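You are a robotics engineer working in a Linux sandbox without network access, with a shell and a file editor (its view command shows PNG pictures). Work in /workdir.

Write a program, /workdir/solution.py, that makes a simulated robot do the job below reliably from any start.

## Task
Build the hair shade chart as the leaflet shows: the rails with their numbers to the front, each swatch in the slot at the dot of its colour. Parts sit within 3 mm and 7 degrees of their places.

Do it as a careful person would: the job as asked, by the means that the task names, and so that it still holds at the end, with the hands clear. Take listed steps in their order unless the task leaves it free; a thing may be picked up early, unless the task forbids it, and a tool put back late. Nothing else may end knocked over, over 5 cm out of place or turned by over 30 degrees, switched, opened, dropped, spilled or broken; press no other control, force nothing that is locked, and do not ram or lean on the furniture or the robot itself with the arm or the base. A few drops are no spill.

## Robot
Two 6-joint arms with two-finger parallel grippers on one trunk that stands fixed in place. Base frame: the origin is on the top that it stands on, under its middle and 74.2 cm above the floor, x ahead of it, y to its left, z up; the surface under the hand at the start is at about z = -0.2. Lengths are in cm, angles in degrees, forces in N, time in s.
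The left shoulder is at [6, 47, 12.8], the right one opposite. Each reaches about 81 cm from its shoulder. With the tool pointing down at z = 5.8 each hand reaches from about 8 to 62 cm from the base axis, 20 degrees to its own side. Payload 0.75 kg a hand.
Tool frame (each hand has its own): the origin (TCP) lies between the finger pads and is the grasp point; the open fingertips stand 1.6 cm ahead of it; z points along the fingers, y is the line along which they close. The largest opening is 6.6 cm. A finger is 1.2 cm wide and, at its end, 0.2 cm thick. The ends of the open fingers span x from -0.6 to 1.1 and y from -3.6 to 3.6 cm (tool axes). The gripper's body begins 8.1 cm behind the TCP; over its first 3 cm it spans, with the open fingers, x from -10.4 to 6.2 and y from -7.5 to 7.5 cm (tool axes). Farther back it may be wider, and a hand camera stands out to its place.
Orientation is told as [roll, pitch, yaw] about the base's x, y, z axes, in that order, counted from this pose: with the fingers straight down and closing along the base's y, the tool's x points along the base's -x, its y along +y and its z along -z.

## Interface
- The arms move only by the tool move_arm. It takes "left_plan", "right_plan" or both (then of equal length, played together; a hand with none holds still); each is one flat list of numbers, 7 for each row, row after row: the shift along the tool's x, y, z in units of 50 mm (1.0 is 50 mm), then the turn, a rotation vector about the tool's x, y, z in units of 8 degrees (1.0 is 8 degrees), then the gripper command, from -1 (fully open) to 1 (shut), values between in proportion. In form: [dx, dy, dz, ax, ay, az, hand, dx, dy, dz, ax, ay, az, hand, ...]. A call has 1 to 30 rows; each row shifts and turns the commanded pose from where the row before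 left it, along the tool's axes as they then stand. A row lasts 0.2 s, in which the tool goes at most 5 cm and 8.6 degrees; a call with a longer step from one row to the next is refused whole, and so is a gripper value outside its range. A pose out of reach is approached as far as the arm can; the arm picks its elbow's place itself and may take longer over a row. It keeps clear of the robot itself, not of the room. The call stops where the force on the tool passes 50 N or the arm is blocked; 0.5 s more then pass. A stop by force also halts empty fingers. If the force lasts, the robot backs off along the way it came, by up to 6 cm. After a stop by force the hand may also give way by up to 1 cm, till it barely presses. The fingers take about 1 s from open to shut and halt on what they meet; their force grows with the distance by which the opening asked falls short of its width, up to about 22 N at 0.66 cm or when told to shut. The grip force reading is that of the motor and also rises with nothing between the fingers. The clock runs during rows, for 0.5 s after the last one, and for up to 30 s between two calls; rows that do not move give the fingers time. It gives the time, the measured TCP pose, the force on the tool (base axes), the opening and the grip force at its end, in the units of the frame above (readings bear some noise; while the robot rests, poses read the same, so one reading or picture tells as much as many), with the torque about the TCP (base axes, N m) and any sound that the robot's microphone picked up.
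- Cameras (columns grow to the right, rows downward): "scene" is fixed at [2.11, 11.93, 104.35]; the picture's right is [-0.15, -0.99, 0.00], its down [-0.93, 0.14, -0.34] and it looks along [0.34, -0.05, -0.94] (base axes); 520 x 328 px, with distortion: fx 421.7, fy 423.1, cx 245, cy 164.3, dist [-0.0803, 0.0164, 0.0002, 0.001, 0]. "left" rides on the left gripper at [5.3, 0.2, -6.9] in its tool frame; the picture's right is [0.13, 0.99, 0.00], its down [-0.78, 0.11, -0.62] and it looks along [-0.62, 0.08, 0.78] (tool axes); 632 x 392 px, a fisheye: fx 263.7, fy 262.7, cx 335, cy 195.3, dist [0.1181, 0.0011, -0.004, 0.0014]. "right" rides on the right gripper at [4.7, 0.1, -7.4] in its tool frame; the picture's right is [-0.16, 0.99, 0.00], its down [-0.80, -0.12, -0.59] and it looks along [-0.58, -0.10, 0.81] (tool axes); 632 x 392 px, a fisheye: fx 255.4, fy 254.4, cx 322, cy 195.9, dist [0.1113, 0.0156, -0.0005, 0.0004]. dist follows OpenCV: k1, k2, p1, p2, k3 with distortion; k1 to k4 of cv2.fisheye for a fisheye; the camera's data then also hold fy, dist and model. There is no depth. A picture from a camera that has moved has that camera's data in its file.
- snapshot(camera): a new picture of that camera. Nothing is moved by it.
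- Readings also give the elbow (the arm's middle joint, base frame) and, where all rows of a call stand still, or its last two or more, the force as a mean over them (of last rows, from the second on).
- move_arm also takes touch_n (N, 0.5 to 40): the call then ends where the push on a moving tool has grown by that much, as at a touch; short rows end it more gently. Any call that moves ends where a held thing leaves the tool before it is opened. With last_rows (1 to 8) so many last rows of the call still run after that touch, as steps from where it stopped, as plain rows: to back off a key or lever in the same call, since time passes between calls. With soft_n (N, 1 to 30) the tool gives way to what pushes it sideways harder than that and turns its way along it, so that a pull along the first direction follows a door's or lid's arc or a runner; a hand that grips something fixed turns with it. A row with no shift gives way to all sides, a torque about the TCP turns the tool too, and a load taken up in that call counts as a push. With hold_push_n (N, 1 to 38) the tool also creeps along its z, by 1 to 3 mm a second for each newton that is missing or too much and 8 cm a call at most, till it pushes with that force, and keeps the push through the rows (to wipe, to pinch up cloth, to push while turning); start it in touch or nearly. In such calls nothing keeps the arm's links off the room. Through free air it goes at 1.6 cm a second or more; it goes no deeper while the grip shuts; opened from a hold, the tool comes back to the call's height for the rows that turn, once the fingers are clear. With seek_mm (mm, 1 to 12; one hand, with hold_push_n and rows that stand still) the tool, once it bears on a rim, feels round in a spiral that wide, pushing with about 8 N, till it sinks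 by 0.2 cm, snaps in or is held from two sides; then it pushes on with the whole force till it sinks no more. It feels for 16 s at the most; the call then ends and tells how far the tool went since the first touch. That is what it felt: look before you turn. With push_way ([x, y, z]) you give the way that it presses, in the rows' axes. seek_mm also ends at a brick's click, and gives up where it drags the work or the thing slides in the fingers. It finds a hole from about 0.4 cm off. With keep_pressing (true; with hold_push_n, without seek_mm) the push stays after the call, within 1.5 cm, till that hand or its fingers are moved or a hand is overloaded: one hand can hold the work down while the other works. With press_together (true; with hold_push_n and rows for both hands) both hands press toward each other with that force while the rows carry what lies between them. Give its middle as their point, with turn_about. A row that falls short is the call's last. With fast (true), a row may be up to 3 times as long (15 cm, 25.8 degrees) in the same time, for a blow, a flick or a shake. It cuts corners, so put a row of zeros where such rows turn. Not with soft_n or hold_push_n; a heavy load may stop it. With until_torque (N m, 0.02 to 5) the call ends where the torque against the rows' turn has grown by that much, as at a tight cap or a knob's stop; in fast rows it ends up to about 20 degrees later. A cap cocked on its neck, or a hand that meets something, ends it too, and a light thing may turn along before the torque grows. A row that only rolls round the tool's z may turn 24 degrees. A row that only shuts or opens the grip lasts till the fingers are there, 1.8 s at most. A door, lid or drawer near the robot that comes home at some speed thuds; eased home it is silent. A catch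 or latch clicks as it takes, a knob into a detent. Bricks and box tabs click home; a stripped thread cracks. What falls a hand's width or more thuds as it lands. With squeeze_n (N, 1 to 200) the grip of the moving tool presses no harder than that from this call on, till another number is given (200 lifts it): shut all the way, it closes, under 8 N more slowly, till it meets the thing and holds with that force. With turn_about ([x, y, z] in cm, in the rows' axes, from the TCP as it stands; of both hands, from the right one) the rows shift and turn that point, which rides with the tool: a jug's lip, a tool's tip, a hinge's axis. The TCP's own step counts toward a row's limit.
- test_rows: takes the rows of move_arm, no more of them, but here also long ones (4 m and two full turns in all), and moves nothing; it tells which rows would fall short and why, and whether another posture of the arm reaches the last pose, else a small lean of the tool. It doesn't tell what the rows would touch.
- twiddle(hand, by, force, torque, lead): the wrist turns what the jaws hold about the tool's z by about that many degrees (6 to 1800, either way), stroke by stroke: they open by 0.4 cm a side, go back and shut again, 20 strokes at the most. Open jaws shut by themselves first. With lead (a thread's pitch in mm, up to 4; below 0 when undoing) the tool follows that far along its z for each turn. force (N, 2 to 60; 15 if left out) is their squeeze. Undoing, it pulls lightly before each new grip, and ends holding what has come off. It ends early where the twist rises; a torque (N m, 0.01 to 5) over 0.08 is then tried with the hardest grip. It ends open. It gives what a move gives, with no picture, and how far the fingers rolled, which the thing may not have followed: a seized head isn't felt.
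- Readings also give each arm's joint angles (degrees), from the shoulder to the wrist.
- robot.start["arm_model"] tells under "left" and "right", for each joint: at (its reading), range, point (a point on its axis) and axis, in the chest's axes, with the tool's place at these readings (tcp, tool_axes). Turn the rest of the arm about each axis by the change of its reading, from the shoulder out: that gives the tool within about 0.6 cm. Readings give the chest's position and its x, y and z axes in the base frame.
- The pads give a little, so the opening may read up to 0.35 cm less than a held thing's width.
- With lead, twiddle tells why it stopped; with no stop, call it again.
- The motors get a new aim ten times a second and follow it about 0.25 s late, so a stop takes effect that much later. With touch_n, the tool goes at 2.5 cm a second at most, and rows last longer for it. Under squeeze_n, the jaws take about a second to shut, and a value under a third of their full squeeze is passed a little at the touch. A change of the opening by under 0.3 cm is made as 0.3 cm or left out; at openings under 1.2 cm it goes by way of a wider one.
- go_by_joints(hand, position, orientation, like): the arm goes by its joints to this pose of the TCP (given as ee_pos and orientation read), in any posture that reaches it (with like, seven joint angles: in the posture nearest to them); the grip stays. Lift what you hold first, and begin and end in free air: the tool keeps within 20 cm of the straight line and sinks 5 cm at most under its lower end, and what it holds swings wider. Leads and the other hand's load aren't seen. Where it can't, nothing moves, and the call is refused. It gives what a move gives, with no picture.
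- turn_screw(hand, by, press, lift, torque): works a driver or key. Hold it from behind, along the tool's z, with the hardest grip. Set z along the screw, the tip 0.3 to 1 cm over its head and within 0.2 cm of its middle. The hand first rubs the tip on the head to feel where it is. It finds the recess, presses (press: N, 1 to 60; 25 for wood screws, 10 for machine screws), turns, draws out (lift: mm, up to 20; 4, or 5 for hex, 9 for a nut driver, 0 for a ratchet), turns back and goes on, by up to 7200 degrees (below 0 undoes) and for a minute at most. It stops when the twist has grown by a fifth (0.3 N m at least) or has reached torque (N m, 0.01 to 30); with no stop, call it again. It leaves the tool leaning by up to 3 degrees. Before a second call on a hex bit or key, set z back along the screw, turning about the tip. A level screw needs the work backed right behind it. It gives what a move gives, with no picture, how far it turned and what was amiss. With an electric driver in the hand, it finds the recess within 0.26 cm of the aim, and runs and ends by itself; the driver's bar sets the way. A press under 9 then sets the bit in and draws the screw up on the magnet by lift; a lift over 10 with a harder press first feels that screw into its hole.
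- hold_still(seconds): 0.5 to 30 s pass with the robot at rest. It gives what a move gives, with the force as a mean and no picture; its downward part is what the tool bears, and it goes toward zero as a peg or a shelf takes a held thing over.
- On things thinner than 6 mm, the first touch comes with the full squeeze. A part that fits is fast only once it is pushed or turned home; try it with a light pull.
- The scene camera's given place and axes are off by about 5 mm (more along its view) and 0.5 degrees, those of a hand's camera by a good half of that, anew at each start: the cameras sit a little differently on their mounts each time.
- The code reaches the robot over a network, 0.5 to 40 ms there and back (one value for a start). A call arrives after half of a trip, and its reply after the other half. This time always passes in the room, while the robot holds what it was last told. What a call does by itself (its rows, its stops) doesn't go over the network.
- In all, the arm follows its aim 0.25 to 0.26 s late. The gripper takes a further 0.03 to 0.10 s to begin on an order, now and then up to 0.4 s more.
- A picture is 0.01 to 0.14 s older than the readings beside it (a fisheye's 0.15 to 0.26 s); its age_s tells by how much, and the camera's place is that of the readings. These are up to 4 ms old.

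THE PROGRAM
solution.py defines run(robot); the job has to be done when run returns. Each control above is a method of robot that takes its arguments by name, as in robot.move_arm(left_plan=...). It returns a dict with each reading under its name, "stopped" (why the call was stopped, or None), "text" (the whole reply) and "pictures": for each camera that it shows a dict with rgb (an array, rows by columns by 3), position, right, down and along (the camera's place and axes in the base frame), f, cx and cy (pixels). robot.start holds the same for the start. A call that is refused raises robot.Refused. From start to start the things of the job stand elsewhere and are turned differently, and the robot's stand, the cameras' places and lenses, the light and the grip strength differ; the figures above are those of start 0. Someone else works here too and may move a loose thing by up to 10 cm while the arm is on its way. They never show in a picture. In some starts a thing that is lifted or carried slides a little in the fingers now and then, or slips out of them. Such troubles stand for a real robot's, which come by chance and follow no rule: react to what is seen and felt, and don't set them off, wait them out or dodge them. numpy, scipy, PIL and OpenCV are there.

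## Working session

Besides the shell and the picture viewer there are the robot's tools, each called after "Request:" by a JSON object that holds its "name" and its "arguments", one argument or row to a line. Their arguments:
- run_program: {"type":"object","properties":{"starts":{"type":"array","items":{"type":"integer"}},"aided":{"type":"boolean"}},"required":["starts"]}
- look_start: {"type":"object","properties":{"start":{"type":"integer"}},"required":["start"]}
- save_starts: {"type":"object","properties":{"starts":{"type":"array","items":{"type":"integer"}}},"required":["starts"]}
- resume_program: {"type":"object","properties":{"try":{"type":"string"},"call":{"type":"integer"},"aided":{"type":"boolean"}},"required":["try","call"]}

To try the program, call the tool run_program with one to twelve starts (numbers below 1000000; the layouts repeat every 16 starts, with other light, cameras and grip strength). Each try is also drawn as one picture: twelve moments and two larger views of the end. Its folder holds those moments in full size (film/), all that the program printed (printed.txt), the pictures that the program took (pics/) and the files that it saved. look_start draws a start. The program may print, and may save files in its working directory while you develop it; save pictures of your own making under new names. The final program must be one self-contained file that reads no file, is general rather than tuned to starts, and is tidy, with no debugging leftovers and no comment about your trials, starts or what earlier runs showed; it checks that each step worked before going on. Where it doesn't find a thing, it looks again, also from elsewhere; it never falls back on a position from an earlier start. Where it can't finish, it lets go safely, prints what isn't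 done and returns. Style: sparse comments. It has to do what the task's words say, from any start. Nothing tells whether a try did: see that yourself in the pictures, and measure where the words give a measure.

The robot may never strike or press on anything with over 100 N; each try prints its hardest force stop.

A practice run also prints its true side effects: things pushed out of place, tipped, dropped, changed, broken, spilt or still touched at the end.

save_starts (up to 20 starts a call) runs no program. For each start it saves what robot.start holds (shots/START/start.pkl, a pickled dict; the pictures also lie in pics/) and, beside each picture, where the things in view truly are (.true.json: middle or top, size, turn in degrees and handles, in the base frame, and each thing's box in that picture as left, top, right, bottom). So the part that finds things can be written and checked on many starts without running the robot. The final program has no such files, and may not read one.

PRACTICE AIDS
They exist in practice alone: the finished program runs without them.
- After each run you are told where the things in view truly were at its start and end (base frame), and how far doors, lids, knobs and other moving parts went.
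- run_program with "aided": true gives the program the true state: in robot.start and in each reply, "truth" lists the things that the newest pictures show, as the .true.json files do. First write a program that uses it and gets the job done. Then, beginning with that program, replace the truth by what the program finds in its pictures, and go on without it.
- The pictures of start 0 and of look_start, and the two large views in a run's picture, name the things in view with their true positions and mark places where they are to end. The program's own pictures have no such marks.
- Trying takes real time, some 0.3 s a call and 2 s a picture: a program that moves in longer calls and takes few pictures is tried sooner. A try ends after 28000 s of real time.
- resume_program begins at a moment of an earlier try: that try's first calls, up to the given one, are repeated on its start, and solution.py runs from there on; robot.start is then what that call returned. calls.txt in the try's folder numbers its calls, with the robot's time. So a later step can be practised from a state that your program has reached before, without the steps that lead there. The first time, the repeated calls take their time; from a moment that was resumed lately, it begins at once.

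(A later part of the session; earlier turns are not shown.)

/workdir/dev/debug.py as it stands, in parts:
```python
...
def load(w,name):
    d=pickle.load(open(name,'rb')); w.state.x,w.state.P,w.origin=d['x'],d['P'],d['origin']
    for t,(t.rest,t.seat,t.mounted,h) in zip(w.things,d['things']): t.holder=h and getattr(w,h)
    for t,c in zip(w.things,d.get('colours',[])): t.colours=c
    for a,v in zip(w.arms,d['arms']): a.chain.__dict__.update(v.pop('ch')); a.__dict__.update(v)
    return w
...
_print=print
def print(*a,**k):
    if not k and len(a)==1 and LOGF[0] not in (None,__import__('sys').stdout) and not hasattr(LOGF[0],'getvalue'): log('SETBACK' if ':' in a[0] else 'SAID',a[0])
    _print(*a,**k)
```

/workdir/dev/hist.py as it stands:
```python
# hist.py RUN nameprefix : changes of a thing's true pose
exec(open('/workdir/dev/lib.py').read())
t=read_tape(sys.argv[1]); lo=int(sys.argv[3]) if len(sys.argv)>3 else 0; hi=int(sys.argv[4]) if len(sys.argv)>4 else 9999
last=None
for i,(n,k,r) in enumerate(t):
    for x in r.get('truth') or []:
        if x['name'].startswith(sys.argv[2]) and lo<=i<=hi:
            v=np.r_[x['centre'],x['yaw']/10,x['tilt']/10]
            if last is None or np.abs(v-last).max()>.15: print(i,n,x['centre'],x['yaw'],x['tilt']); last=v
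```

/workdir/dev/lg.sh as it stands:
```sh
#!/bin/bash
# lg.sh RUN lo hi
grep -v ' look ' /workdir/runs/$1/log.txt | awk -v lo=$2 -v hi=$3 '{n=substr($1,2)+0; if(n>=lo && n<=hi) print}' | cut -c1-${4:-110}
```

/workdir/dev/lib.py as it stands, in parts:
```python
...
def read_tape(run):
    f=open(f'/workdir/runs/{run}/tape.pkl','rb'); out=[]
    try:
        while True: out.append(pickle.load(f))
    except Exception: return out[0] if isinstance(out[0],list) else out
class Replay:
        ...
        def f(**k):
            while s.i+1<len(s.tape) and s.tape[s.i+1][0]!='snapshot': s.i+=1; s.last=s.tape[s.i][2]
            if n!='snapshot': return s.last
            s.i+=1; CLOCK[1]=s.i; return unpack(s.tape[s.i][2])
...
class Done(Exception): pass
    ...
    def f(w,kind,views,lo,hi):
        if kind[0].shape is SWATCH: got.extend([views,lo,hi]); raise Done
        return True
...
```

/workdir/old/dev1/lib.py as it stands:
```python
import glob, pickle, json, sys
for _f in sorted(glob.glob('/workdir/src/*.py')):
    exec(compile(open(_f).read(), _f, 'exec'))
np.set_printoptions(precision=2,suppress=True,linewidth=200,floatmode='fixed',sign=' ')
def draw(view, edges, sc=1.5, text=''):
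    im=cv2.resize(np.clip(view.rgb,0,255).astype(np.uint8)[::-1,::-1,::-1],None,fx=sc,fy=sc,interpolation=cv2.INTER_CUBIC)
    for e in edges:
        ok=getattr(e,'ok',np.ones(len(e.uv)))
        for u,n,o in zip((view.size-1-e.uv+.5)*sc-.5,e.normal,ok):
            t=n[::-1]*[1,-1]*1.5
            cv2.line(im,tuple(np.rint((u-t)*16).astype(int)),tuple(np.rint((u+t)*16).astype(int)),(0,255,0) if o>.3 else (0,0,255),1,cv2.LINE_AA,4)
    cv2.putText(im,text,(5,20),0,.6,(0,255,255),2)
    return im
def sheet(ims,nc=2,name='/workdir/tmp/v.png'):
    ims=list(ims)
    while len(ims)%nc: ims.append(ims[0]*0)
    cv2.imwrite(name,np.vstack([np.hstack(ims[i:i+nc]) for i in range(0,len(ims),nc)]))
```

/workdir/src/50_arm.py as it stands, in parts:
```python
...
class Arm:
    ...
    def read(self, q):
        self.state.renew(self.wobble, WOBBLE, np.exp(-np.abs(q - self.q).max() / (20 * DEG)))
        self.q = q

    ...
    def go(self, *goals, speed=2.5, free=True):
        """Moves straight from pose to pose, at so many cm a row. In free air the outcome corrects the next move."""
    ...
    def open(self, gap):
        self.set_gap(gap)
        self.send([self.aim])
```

Request:
{"name": "run_program", "arguments": {
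  "starts": [120,121,122,123],
  "aided": true
}}

```text
start 120: the program ran to its end; ended at 706 s after 303 calls; force stops 0; side effects: the hand isn't clear of shade card; picture: runs/021_start120/film.png
truly, at the start (base frame, cm): header sign middle [47.5, 28.2, 5.4], turned 84.0 degrees; natural shade rail middle [32.7, 29.8, 0.9], turned 84.0 degrees; hair swatch middle [28.6, -16.6, 3.6], turned -105.0 degrees; hair swatch middle [20.8, -31.0, 3.6], turned -96.0 degrees; hair swatch middle [29.6, -27.1, 3.6], turned 88.0 degrees; hair swatch middle [21.8, -21.5, 3.6], turned -96.0 degrees; hair swatch middle [27.0, -30.6, 3.6], turned -85.0 degrees; warm shade rail middle [39.5, 30.0, 0.9], turned 90.0 degrees; hair swatch middle [37.5, -32.7, 3.6], turned -96.0 degrees; hair swatch middle [28.6, -36.6, 3.6], turned -96.0 degrees; hair swatch middle [21.3, -26.2, 3.6], turned -96.0 degrees; hair swatch middle [20.3, -35.7, 3.6], turned -96.0 degrees; hair swatch middle [35.9, -27.0, 3.6], turned 76.0 degrees; cool shade rail middle [25.9, 30.5, 0.9], turned -96.0 degrees; hair swatch middle [37.0, -37.5, 3.6], turned -93.0 degrees; hair swatch middle [22.3, -16.8, 3.6], turned -96.0 degrees
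truly, at the end (base frame, cm): header sign middle [40.5, 0.1, 10.5], turned 84.0 degrees; natural shade rail middle [27.5, 1.6, 2.3], turned -96.0 degrees; hair swatch middle [28.6, -16.6, 3.6], turned -105.0 degrees; hair swatch middle [20.8, -31.0, 3.6], turned -96.0 degrees; hair swatch middle [29.6, -27.1, 3.6], turned 88.0 degrees; hair swatch middle [21.8, -21.5, 3.6], turned -96.0 degrees; hair swatch middle [27.0, -30.6, 3.6], turned -85.0 degrees; warm shade rail middle [32.3, 1.0, 4.3], turned -96.0 degrees; hair swatch middle [37.5, -32.8, 3.6], turned -96.0 degrees; hair swatch middle [28.6, -36.6, 3.6], turned -96.0 degrees; hair swatch middle [21.3, -26.2, 3.6], turned -96.0 degrees; hair swatch middle [20.3, -35.7, 3.6], turned -96.0 degrees; hair swatch middle [35.9, -27.0, 3.6], turned 76.0 degrees; cool shade rail middle [37.3, 0.5, 6.3], turned -96.0 degrees; hair swatch middle [37.0, -37.5, 3.6], turned -93.0 degrees; hair swatch middle [22.3, -16.8, 3.6], turned -96.0 degrees
natural rail: injected
natural rail: injected
warm rail: injected
warm rail: injected
cool rail: injected
cool rail: injected
Not in place: black swatch, brown swatch, gold swatch, beige swatch, white swatch, red swatch, orange swatch, yellow swatch, pink swatch, cream swatch, purple swatch, blue swatch, teal swatch, green swatch, grey swatch

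start 121: the program ran to its end; ended at 842 s after 308 calls; force stops 1, the hardest at 61 N; side effects: none; picture: runs/021_start121/film.png
truly, at the start (base frame, cm): header sign middle [48.7, 26.1, 5.6], turned 76.0 degrees; natural shade rail middle [34.8, 31.0, 1.2], turned 72.0 degrees; hair swatch middle [23.5, -25.3, 3.8], turned 76.0 degrees; hair swatch middle [14.3, -27.8, 3.8], turned -104.0 degrees; hair swatch middle [25.8, -16.3, 3.8], turned -104.0 degrees; hair swatch middle [16.6, -18.8, 3.8], turned -104.0 degrees; hair swatch middle [29.2, -36.4, 3.8], turned -98.0 degrees; warm shade rail middle [41.1, 28.1, 1.2], turned 76.0 degrees; hair swatch middle [31.5, -27.4, 3.8], turned -108.0 degrees; hair swatch middle [30.4, -31.9, 3.8], turned 76.0 degrees; hair swatch middle [15.5, -23.3, 3.8], turned -104.0 degrees; hair swatch middle [13.2, -32.4, 3.8], turned -104.0 degrees; hair swatch middle [21.2, -34.4, 3.8], turned -104.0 degrees; cool shade rail middle [27.9, 31.4, 1.2], turned -104.0 degrees; hair swatch middle [32.7, -22.9, 3.8], turned -109.0 degrees; hair swatch middle [17.8, -14.2, 3.8], turned -104.0 degrees
truly, at the end (base frame, cm): header sign middle [38.0, -0.3, 10.7], turned 76.0 degrees; natural shade rail middle [25.4, 3.0, 2.6], turned -104.0 degrees; hair swatch middle [23.5, -25.4, 3.8], turned 76.0 degrees; hair swatch middle [14.3, -27.8, 3.8], turned -104.0 degrees; hair swatch middle [25.8, -16.3, 3.8], turned -104.0 degrees; hair swatch middle [16.7, -18.8, 3.8], turned -104.0 degrees; hair swatch middle [29.2, -36.5, 3.8], turned -98.0 degrees; warm shade rail middle [35.1, 27.9, 2.4], turned -38.0 degrees; hair swatch middle [31.5, -27.4, 3.8], turned -108.0 degrees; hair swatch middle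 [30.4, -31.9, 3.8], turned 76.0 degrees; hair swatch middle [15.5, -23.3, 3.8], turned -104.0 degrees; hair swatch middle [13.2, -32.4, 3.8], turned -104.0 degrees; hair swatch middle [21.2, -34.4, 3.8], turned -104.0 degrees; cool shade rail middle [27.9, 31.4, 1.2], turned -104.0 degrees; hair swatch middle [32.7, -22.9, 3.8], turned -109.0 degrees; hair swatch middle [17.8, -14.3, 3.8], turned -104.0 degrees
natural rail: injected
natural rail: injected
warm rail: injected
warm rail: injected
cool rail: stopped in row 5 (left hand): the force on the tool passed its limit at 61 N (the readings are from after the stop); the commanded pose is now the measured one
cool rail: stopped in row 5 (left hand): the force on the tool changed by as much as was asked; the commanded pose now lies on the row's line, as far along as the tool got
cool rail: the cool rail is not where it was
cool rail: the cool rail is not where it was
cool rail: the cool rail is not where it was
cool rail: the cool rail is not where it was
cool rail: stopped in row 5 (left hand): the force on the tool changed by as much as was asked; the commanded pose now lies on the row's line, as far along as the tool got
Not in place: warm rail, cool rail, black swatch, brown swatch, gold swatch, beige swatch, white swatch, red swatch, orange swatch, yellow swatch, pink swatch, cream swatch, purple swatch, blue swatch, teal swatch, green swatch, grey swatch

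start 122: the program ran to its end; ended at 858 s after 307 calls; force stops 0; side effects: none; picture: runs/021_start122/film.png
truly, at the start (base frame, cm): header sign middle [48.3, 29.6, 5.2], turned 80.0 degrees; natural shade rail middle [41.0, 29.2, 0.8], turned 73.0 degrees; hair swatch middle [35.1, -24.9, 3.4], turned 74.0 degrees; hair swatch middle [18.0, -26.6, 3.4], turned -100.0 degrees; hair swatch middle [27.8, -18.9, 3.4], turned 85.0 degrees; hair swatch middle [19.6, -17.4, 3.4], turned -100.0 degrees; hair swatch middle [35.9, -20.3, 3.4], turned -107.0 degrees; warm shade rail middle [34.7, 33.2, 0.8], turned 83.0 degrees; hair swatch middle [36.7, -15.7, 3.4], turned 80.0 degrees; hair swatch middle [33.4, -34.1, 3.4], turned 80.0 degrees; hair swatch middle [18.8, -22.0, 3.4], turned -100.0 degrees; hair swatch middle [17.2, -31.2, 3.4], turned -100.0 degrees; hair swatch middle [26.1, -28.0, 3.4], turned -100.0 degrees; cool shade rail middle [27.2, 33.4, 0.8], turned -100.0 degrees; hair swatch middle [34.3, -29.5, 3.4], turned -100.0 degrees; hair swatch middle [20.5, -12.8, 3.4], turned -100.0 degrees
truly, at the end (base frame, cm): header sign middle [39.8, 2.4, 10.2], turned 80.0 degrees; natural shade rail middle [26.8, 4.8, 2.2], turned -100.0 degrees; hair swatch middle [35.1, -24.9, 3.4], turned 74.0 degrees; hair swatch middle [18.0, -26.6, 3.4], turned -100.0 degrees; hair swatch middle [27.8, -18.9, 3.4], turned 85.0 degrees; hair swatch middle [19.6, -17.4, 3.4], turned -100.0 degrees; hair swatch middle [35.9, -20.3, 3.4], turned -107.0 degrees; warm shade rail middle [33.7, 30.5, 2.0], turned 10.0 degrees; hair swatch middle [36.7, -15.7, 3.4], turned 80.0 degrees; hair swatch middle [33.4, -34.1, 3.4], turned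 80.0 degrees; hair swatch middle [18.8, -22.0, 3.4], turned -100.0 degrees; hair swatch middle [17.2, -31.2, 3.4], turned -100.0 degrees; hair swatch middle [26.1, -28.0, 3.4], turned -100.0 degrees; cool shade rail middle [27.2, 33.4, 0.8], turned -100.0 degrees; hair swatch middle [34.3, -29.5, 3.4], turned -100.0 degrees; hair swatch middle [20.5, -12.8, 3.4], turned -100.0 degrees
natural rail: injected
natural rail: injected
warm rail: injected
cool rail: the cool rail is not where it was
cool rail: the cool rail is not where it was
cool rail: the cool rail is not where it was
cool rail: the cool rail is not where it was
cool rail: the cool rail is not where it was
cool rail: the cool rail is not where it was
cool rail: the cool rail is not where it was
Not in place: warm rail, cool rail, black swatch, brown swatch, gold swatch, beige swatch, white swatch, red swatch, orange swatch, yellow swatch, pink swatch, cream swatch, purple swatch, blue swatch, teal swatch, green swatch, grey swatch

start 123: the program ran to its end; ended at 972 s after 327 calls; force stops 1, the hardest at 52 N; side effects: none; picture: runs/021_start123/film.png
truly, at the start (base frame, cm): header sign middle [50.4, 25.8, 6.1], turned 81.0 degrees; natural shade rail middle [36.3, 28.5, 1.6], turned 78.0 degrees; hair swatch middle [27.1, -27.6, 4.2], turned 81.0 degrees; hair swatch middle [20.5, -31.3, 4.2], turned -99.0 degrees; hair swatch middle [28.0, -37.3, 4.2], turned 80.0 degrees; hair swatch middle [22.1, -22.0, 4.2], turned -99.0 degrees; hair swatch middle [28.0, -22.2, 4.2], turned 77.0 degrees; warm shade rail middle [42.5, 26.1, 1.6], turned 72.0 degrees; hair swatch middle [38.5, -24.7, 4.2], turned -106.0 degrees; hair swatch middle [37.1, -19.6, 4.2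], turned 88.0 degrees; hair swatch middle [21.3, -26.6, 4.2], turned -99.0 degrees; hair swatch middle [19.8, -35.9, 4.2], turned -99.0 degrees; hair swatch middle [31.1, -18.7, 4.2], turned -94.0 degrees; cool shade rail middle [29.1, 29.3, 1.6], turned -99.0 degrees; hair swatch middle [33.8, -38.9, 4.2], turned 89.0 degrees; hair swatch middle [22.9, -17.4, 4.2], turned -99.0 degrees
truly, at the end (base frame, cm): header sign middle [42.2, -1.7, 11.2], turned 80.0 degrees; natural shade rail middle [39.1, 18.8, 5.0], turned 98.0 degrees; hair swatch middle [27.1, -27.6, 4.2], turned 81.0 degrees; hair swatch middle [20.5, -31.3, 4.2], turned -99.0 degrees; hair swatch middle [28.0, -37.3, 4.2], turned 80.0 degrees; hair swatch middle [22.1, -22.0, 4.2], turned -99.0 degrees; hair swatch middle [28.0, -22.2, 4.2], turned 77.0 degrees; warm shade rail middle [33.4, 27.0, 1.6], turned 102.0 degrees; hair swatch middle [38.5, -24.7, 4.2], turned -106.0 degrees; hair swatch middle [37.1, -19.6, 4.2], turned 88.0 degrees; hair swatch middle [21.3, -26.6, 4.2], turned -99.0 degrees; hair swatch middle [19.8, -35.9, 4.2], turned -99.0 degrees; hair swatch middle [31.1, -18.7, 4.2], turned -94.0 degrees; cool shade rail middle [37.7, 1.2, 9.1], turned -100.0 degrees; hair swatch middle [33.8, -38.9, 4.2], turned 89.0 degrees; hair swatch middle [22.9, -17.4, 4.2], turned -99.0 degrees
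natural rail: injected
warm rail: the warm rail is not where it was
warm rail: the warm rail is not where it was
warm rail: the warm rail is not where it was
warm rail: the warm rail is not where it was
warm rail: the warm rail is not where it was
warm rail: stopped in row 5 (left hand): the force on the tool passed its limit at 52 N (the readings are from after the stop); the commanded pose is now the measured one
warm rail: the warm rail is not where it was
cool rail: injected
Not in place: natural rail, warm rail, cool rail, black swatch, brown swatch, gold swatch, beige swatch, white swatch, red swatch, orange swatch, yellow swatch, pink swatch, cream swatch, purple swatch, blue swatch, teal swatch, green swatch, grey swatch
```

```bash
cd /workdir && for s in 120 121 122 123; do echo == $s; grep -E 'DROP|SEARCH|FOUND' runs/021_start$s/log.txt | cut -c1-80 | awk '{printf "%s; ", $0} /FOUND/{print ""}' | head -9; done; for s in 121 122 123; do for n in natural warm cool; do python3 dev/hist.py 021_start$s $n | tail -1; done; done; ls runs/021_start121/film; python3 - <<'EOF'
import cv2,numpy as np,glob
ims=[cv2.imread('/workdir/runs/021_start%d/film.png'%s)[400:600,960:1280] for s in (121,122,123)]
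fs=[sorted(glob.glob('/workdir/runs/021_start%d/film/*'%s)) for s in (121,122,123)]
ims=[cv2.imread(f[11]) for f in fs]; print(ims[0].shape)
cv2.imwrite('/workdir/tmp/v.png',np.hstack([i[50:,100:-120] for i in ims]))
EOF
```

```text
== 120
[76] DROP at row 12 of 30; [79] SEARCH natural rail [-3.13 26.75]; [90] FOUND [ -2.91  26.71  -0.00  -0.14  -0.10 171.47]; 
[100] DROP at row 15 of 30; [103] SEARCH natural rail [-2.94 27.38]; [114] FOUND [ -2.92  27.30   1.81   1.33  -0.42 144.93]; 
[147] DROP at row 23 of 30; [150] SEARCH warm rail [-2.90 27.62]; [161] FOUND [ -2.81  27.04   1.19   8.81   3.02 135.98]; 
[171] DROP at row 26 of 30; [174] SEARCH warm rail [-1.29 27.81]; [185] FOUND [-0.63 28.23 -0.03 -0.03  0.02 24.88]; 
[225] DROP at row 23 of 30; [228] SEARCH cool rail [ 4.25  2.10]; [242] FOUND [ 1.97  3.86  5.37  0.08 -4.22 -2.31]; 
[254] DROP at row 3 of 12; [257] SEARCH cool rail [ 2.77  3.18]; [270] FOUND [ 1.64  3.42  5.36 -0.03 -4.28  0.74]; 
== 121
[70] DROP at row 11 of 30; [73] SEARCH natural rail [-3.04 26.86]; [84] FOUND [ -2.95  26.84  -0.01   0.28  -0.06 171.26]; 
[94] DROP at row 17 of 30; [97] SEARCH natural rail [-2.71 27.64]; [108] FOUND [ -2.67  27.12   1.79   0.39  -0.03 134.51]; 
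[141] DROP at row 23 of 30; [144] SEARCH warm rail [-2.95 27.56]; [155] FOUND [ -2.96  27.31   1.21   8.04   3.53 135.33]; 
[165] DROP at row 20 of 30; [168] SEARCH warm rail [-1.83 28.13]; [231] FOUND False; 
[247] SEARCH cool rail [-9.56 29.00]; [258] FOUND [-9.67 29.06  0.01  0.00 -0.01 -0.05]; 
[262] SEARCH cool rail [-9.64 29.04]; [273] FOUND [-9.67 29.05  0.01 -0.03  0.04 -0.04]; 
[277] SEARCH cool rail [-9.65 29.04]; [288] FOUND [-9.67 29.05 -0.00 -0.03  0.08 -0.04]; 
[292] SEARCH cool rail [-9.64 29.02]; [303] FOUND [-9.67 29.04 -0.00 -0.01  0.09 -0.05]; 
== 122
[75] DROP at row 7 of 30; [78] SEARCH natural rail [-2.40 26.97]; [89] FOUND [   3.14   26.52   -0.03    0.35    0.08 -172.25]; 
[99] DROP at row 12 of 30; [102] SEARCH natural rail [-3.16 26.56]; [113] FOUND [  -2.68   26.52    1.78   -0.31   -0.01 -177.10]; 
[145] DROP at row 23 of 30; [148] SEARCH warm rail [-2.72 27.84]; [211] FOUND False; 
[217] SEARCH cool rail [-9.70 29.07]; [228] FOUND [-9.71 29.06 -0.03 -0.01  0.01  0.03]; 
[232] SEARCH cool rail [-9.70 29.05]; [243] FOUND [-9.70 29.05 -0.02  0.00  0.06  0.02]; 
[247] SEARCH cool rail [-9.69 29.05]; [258] FOUND [-9.71 29.05 -0.02  0.02  0.05  0.03]; 
[262] SEARCH cool rail [-9.71 29.06]; [273] FOUND [-9.71 29.06 -0.02  0.00  0.05  0.03]; 
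[277] SEARCH cool rail [-9.70 29.07]; [288] FOUND [-9.70 29.06 -0.02 -0.02  0.02  0.02]; 
[292] SEARCH cool rail [-9.71 29.08]; [303] FOUND [-9.70 29.05 -0.03 -0.07  0.06  0.01]; 
== 123
[72] DROP at row 23 of 30; [75] SEARCH natural rail [-2.55 27.98]; [138] FOUND False; 
[145] SEARCH warm rail [  4.35  28.08]; [156] FOUND [  4.33  28.09   0.00  -0.05  -0.17 171.45]; 
[161] SEARCH warm rail [  4.37  28.07]; [172] FOUND [  4.33  28.09  -0.00  -0.12  -0.17 171.46]; 
[177] SEARCH warm rail [  4.36  28.07]; [188] FOUND [  4.33  28.09  -0.00  -0.14  -0.13 171.46]; 
[193] SEARCH warm rail [  4.34  28.09]; [204] FOUND [  4.33  28.09  -0.00  -0.13  -0.15 171.46]; 
[209] SEARCH warm rail [  4.35  28.08]; [220] FOUND [  4.33  28.09  -0.00  -0.09  -0.17 171.46]; 
[232] SEARCH warm rail [  4.37  28.07]; [243] FOUND [  4.34  28.09   0.00  -0.07  -0.18 171.46]; 
[252] DROP at row 23 of 30; [255] SEARCH cool rail [ 4.22  1.04]; [327] FOUND False; 
125 move_arm [25.4, 3.0, 2.7] -104.0 1
306 move_arm [35.1, 27.9, 2.4] -38.0 6
308 move_arm [27.9, 31.4, 1.2] -104.0 0
132 move_arm [26.8, 4.8, 2.2] -100.0 0
146 move_arm [33.7, 30.5, 2.0] 10.0 6
0 start [27.2, 33.4, 0.8] -100.0 0
253 move_arm [39.1, 18.8, 5.0] 98.0 164
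253 move_arm [33.4, 27.0, 1.6] 102.0 0
253 move_arm [37.7, 1.2, 9.1] -100.0 10
00_0s.png
01_41s.png
02_75s.png
03_99s.png
04_133s.png
05_167s.png
06_227s.png
07_307s.png
08_390s.png
09_544s.png
10_689s.png
11_842s.png
(400, 640, 3)
```

View /workdir/tmp/v.png

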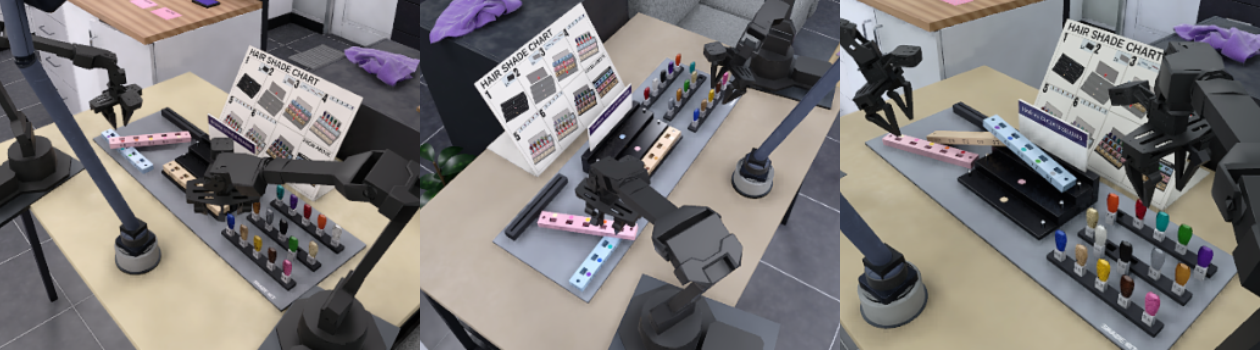

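```bash
cd /workdir && python3 dev/hist.py 021_start123 natural; python3 dev/hist.py 021_start121 warm | tail -12; bash dev/lg.sh 021_start121 231 246 150
```

```text
0 start [36.3, 28.5, 1.6] 78.0 0
71 move_arm [36.2, 28.6, 4.2] 78.0 1
73 move_arm [35.6, 27.1, 3.4] 6.0 0
144 move_arm [35.4, 27.1, 3.4] 6.0 0
176 move_arm [35.2, 27.2, 3.4] 6.0 0
208 move_arm [35.0, 27.3, 3.4] 6.0 0
224 move_arm [35.5, 27.1, 3.4] 5.0 0
225 move_arm [35.7, 26.9, 3.5] 6.0 1
226 move_arm [36.0, 26.8, 3.4] 6.0 0
227 move_arm [35.8, 26.9, 3.4] 6.0 0
231 move_arm [35.6, 26.9, 3.4] 6.0 0
251 move_arm [35.6, 27.0, 5.0] 5.0 9
253 move_arm [39.1, 18.8, 5.0] 98.0 164
0 start [41.1, 28.1, 1.2] 76.0 0
140 move_arm [40.9, 28.1, 3.5] 76.0 1
142 move_arm [33.9, 28.1, 2.4] 31.0 7
164 move_arm [33.8, 28.3, 4.8] 32.0 7
166 move_arm [34.7, 28.6, 2.4] -34.0 6
234 move_arm [34.7, 28.6, 3.0] -34.0 1
236 move_arm [35.1, 28.4, 3.0] -34.0 1
238 move_arm [35.1, 28.5, 2.4] -33.0 6
241 move_arm [35.0, 28.2, 2.5] -36.0 4
242 move_arm [35.1, 28.1, 2.4] -36.0 6
306 move_arm [35.1, 27.9, 2.4] -38.0 6
[231] FOUND False
[231] ===== cool rail left c0.9 [-1.1, 0.0, 0.8] w1.7 sp0.8 lean 0 cam 1 roll 6 
[236] REPLY move_arm stopped in row 5 (left hand): the force on the tool passed its limit at 61 N (the readings are from after the stop); the commande
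[237] REPLY move_arm None stops so far: 1, the hardest at 61 N
[238] REPLY move_arm None stops so far: 1, the hardest at 61 N
[238]   go [ 0.04  0.09 -0.16] [0.0, -0.4, -1.0]
[238] SETBACK cool rail: stopped in row 5 (left hand): the force on the tool passed its limit at 61 N (the readings are from after the stop); the comm
[238] ===== cool rail left c0.9 [-1.1, 0.0, 0.8] w1.7 sp0.8 lean 0 cam 1 roll 6 
[239] REPLY move_arm None stops so far: 1, the hardest at 61 N
[241] REPLY move_arm stopped in row 5 (left hand): the force on the tool changed by as much as was asked; the commanded pose now lies on the row's lin
[242] REPLY move_arm None stops so far: 1, the hardest at 61 N
[243] REPLY move_arm None stops so far: 1, the hardest at 61 N
[243]   go [-0.05  0.19 -0.19] [0.6, 0.9, -1.7]
[243] SETBACK cool rail: stopped in row 5 (left hand): the force on the tool changed by as much as was asked; the commanded pose now lies on the row's
[243] ===== cool rail left c0.9 [-1.1, 0.0, 0.8] w1.7 sp0.8 lean 0 cam 1 roll 6 
[244] REPLY move_arm None stops so far: 1, the hardest at 61 N
[246] REPLY move_arm None stops so far: 1, the hardest at 61 N
```

```bash
cd /workdir && export OMP_NUM_THREADS=1 && bash dev/lg.sh 021_start121 232 236 150; grep -E '^\[23[3-6]\]' runs/021_start121/log.txt | cut -c1-100; sed -n '/^def find(/,$p' src/60_find.py; sed -n '/^def gone/,$p' src/75_look.py
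```

```text
[236] REPLY move_arm stopped in row 5 (left hand): the force on the tool passed its limit at 61 N (the readings are from after the stop); the commande
[235] look left stand 0.31 bench 0.48/48
[236] REPLY move_arm stopped in row 5 (left hand): the force on the tool passed its limit at 61 N (t
def find(world, kind, views, lo, hi, ground=None):
    """Looks in a region, on the mat or on some ground, for the missing ones of these like parts. Tells if none is left."""
    shape, count = kind[0].shape, sum(thing.rest is None for thing in kind)
    if shape is SWATCH:
        step, yaw_step, yaws = 0.6, 30, [0]
    else:
        step, yaw_step, yaws = 1, 4, np.r_[-40:41:4, 140:221:4]
    poses = flat_poses(np.arange(lo[0], hi[0], step), np.arange(lo[1], hi[1], step), yaws)
    sigma = spread(step / 2, 0.02, 0.2, yaw_step / 2)
    if ground:
        poses, sigma = fallen_poses(shape, poses, ground), sigma + (0, 0, 0.4, 2 * DEG, 8 * DEG, 0)
    taken = [(other.shape, other.pose()) for other in kind + [world.stand] if other.rest is not None]
    found = [T for T, match in scan(shape, poses, views, world.placed(), sigma, count)
             if match > least_match(shape) and not any(overlap(shape, T, *other) for other in taken)][:count]
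    if found and shape is SIGN:
        world.sign.put(found[0], RESTING)
    elif found:
        identify(world, kind, found, views)
    return len(found) == count


def locate(world, thing, rest, views):
    """Finds how a part lies that should have come to rest at this pose. It is lost if it is not near there."""
    shape, screens = thing.shape, world.placed([thing])
    raised = np.array([shift(z * EZ) @ rest for z in np.linspace(0, 2, 30)])
    trials = [fit(shape, T, views, screens, UNSETTLED)
              for T in [rest, *distinct(*improve(shape, raised, views, spread(0.6, 0.5, 4, 4)), 0.25, 6)]]
    T, match = max(trials, key=lambda trial: trial[1] + 0.08 * near(shape, trial[0], rest))
    thing.put(T, UNSETTLED / 3)
    thing.mounted = near(shape, T, thing.home())
    if match < least_match(shape) - 0.1:
        thing.lose()
    return trials


def near(shape, T, seat):
    """Whether a part is down in its seat, where it may lean a little."""
    off = apply(inv(seat) @ T, shape.frames[0]) - shape.frames[0]
    return abs(off[:, 2].mean()) < 0.32 and (np.abs(off) < (0.9, 0.7, 0.5)).all()
def gone(world, views):
    """The loose parts that these pictures do not show where they were."""
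    def support(thing):
        edges = [view.edges[thing] for view in views if thing in view.edges]
        return (sum(e.found for e in edges) + 12) / (sum(e.expected for e in edges) + 15)
    return [thing for thing in world.known()[2:] if not thing.mounted and support(thing) < 0.42]


def search(world, thing):
    """Looks for a lost part: round the place where it was last, and then all over the mat."""
    kind = [other for other in world.things if other.shape is thing.shape]
    wider = sorted(((-4, -22), (-2, -36), (-11, -5), (-11, 12), (0, 29)), key=lambda p: np.linalg.norm(p - thing.last))
    for focus in np.array([thing.last, *wider]):
        arm = world.left if focus[1] > 4 else world.right
        park(world, world.other(arm))
        stops = [(*np.clip(focus + ahead * about_z(yaw * DEG)[:2, 0], (-15, -44), (9, 44)), 21, yaw)
                 for yaw, ahead in np.array([(0, -7), (0, 3), (40, -2), (80, -7), (80, 3)]) * (-arm.side, 1)]
        views = tour(world, arm, stops)
        region, ground, moved = (focus - 14, focus + 14), world.placed(), gone(world, views)
        for doubted in ([], moved) if moved else ([],):
            for other in doubted:
                other.lose()
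            if not find(world, kind, views, *region) and thing.shape is RAIL:
                find(world, kind, views, *region, ground)
            if thing.rest is not None:
                return
```

```bash
cd /workdir && export OMP_NUM_THREADS=1 && cat > dev/t23.py <<'EOF'
exec(open('/workdir/dev/lib.py').read())
for d in sorted(sum((glob.glob('/workdir/runs/%s*'%p) for p in sys.argv[1:]),[])):
    try: go=pickle.load(open(d+'/go.pkl','rb'))
    except OSError: continue
    t=read_tape(d.split('/')[-1]); F={True:[],False:[]}
    for g,h in zip(go,go[1:]):
        if 'got' not in g: continue
        i=g['call']+1
        while len(t[i][1].get(g['arm']+'_plan',[]))==210 and i<h['call'] and t[i+1][0]=='move_arm': i+=1
        F[g['free']].append([i,*t[i][2][g['arm']+'_wrist_force']])
    a,b=np.array(F[True]),np.array(F[False]); k=np.argsort(-a[:,3])[:2]
    _print(d[-12:],'free z',a[k][:,[0,3]].tolist(),'min',a[:,3].min(),'xy',np.abs(a[:,1:3]).max(),'| push z',b[:,3].max(),'xy',np.abs(b[:,1:3]).max())
EOF
python3 dev/t23.py 017 019 021
```

```text
/017_start10 free z [[51.0, 3.4], [180.0, 2.7]] min -3.0 xy 7.5 | push z 4.2 xy 6.8
/017_start11 free z [[189.0, 2.8], [191.0, 2.7]] min -3.8 xy 6.9 | push z 5.7 xy 8.3
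s/017_start2 free z [[32.0, 2.4], [4.0, 2.0]] min -4.3 xy 7.3 | push z 7.4 xy 7.1
s/017_start3 free z [[211.0, 4.5], [122.0, 2.5]] min -4.2 xy 7.4 | push z 8.5 xy 7.0
s/017_start4 free z [[111.0, 2.5], [340.0, 2.2]] min -3.5 xy 7.3 | push z 6.7 xy 7.8
s/017_start9 free z [[440.0, 2.7], [103.0, 2.5]] min -4.1 xy 7.4 | push z 5.4 xy 6.5
019_start104 free z [[142.0, 2.5], [118.0, 2.3]] min -3.3 xy 6.9 | push z 4.4 xy 8.7
019_start105 free z [[68.0, 3.0], [115.0, 2.4]] min -4.5 xy 6.5 | push z 5.2 xy 8.7
019_start106 free z [[222.0, 2.8], [321.0, 2.8]] min -4.0 xy 6.9 | push z 2.0 xy 6.0
019_start107 free z [[95.0, 2.7], [10.0, 2.5]] min -4.3 xy 6.9 | push z 2.9 xy 6.6
019_start108 free z [[25.0, 2.4], [120.0, 2.3]] min -3.2 xy 6.4 | push z 9.8 xy 7.3
019_start110 free z [[175.0, 2.8], [109.0, 2.3]] min -4.4 xy 7.4 | push z 9.3 xy 6.5
019_start111 free z [[213.0, 5.3], [161.0, 2.7]] min -5.6 xy 7.0 | push z 2.8 xy 7.2
019_start112 free z [[205.0, 2.7], [154.0, 2.4]] min -4.8 xy 6.0 | push z 7.3 xy 7.4
021_start120 free z [[250.0, 4.6], [19.0, 2.4]] min -3.7 xy 7.1 | push z 1.9 xy 6.2
021_start121 free z [[234.0, 21.2], [239.0, 20.8]] min -4.8 xy 6.6 | push z 0.8 xy 4.7
021_start122 free z [[25.0, 2.5], [35.0, 2.3]] min -2.7 xy 6.7 | push z 1.1 xy 4.8
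021_start123 free z [[225.0, 39.1], [224.0, 22.0]] min -3.9 xy 10.0 | push z 0.6 xy 5.7
```

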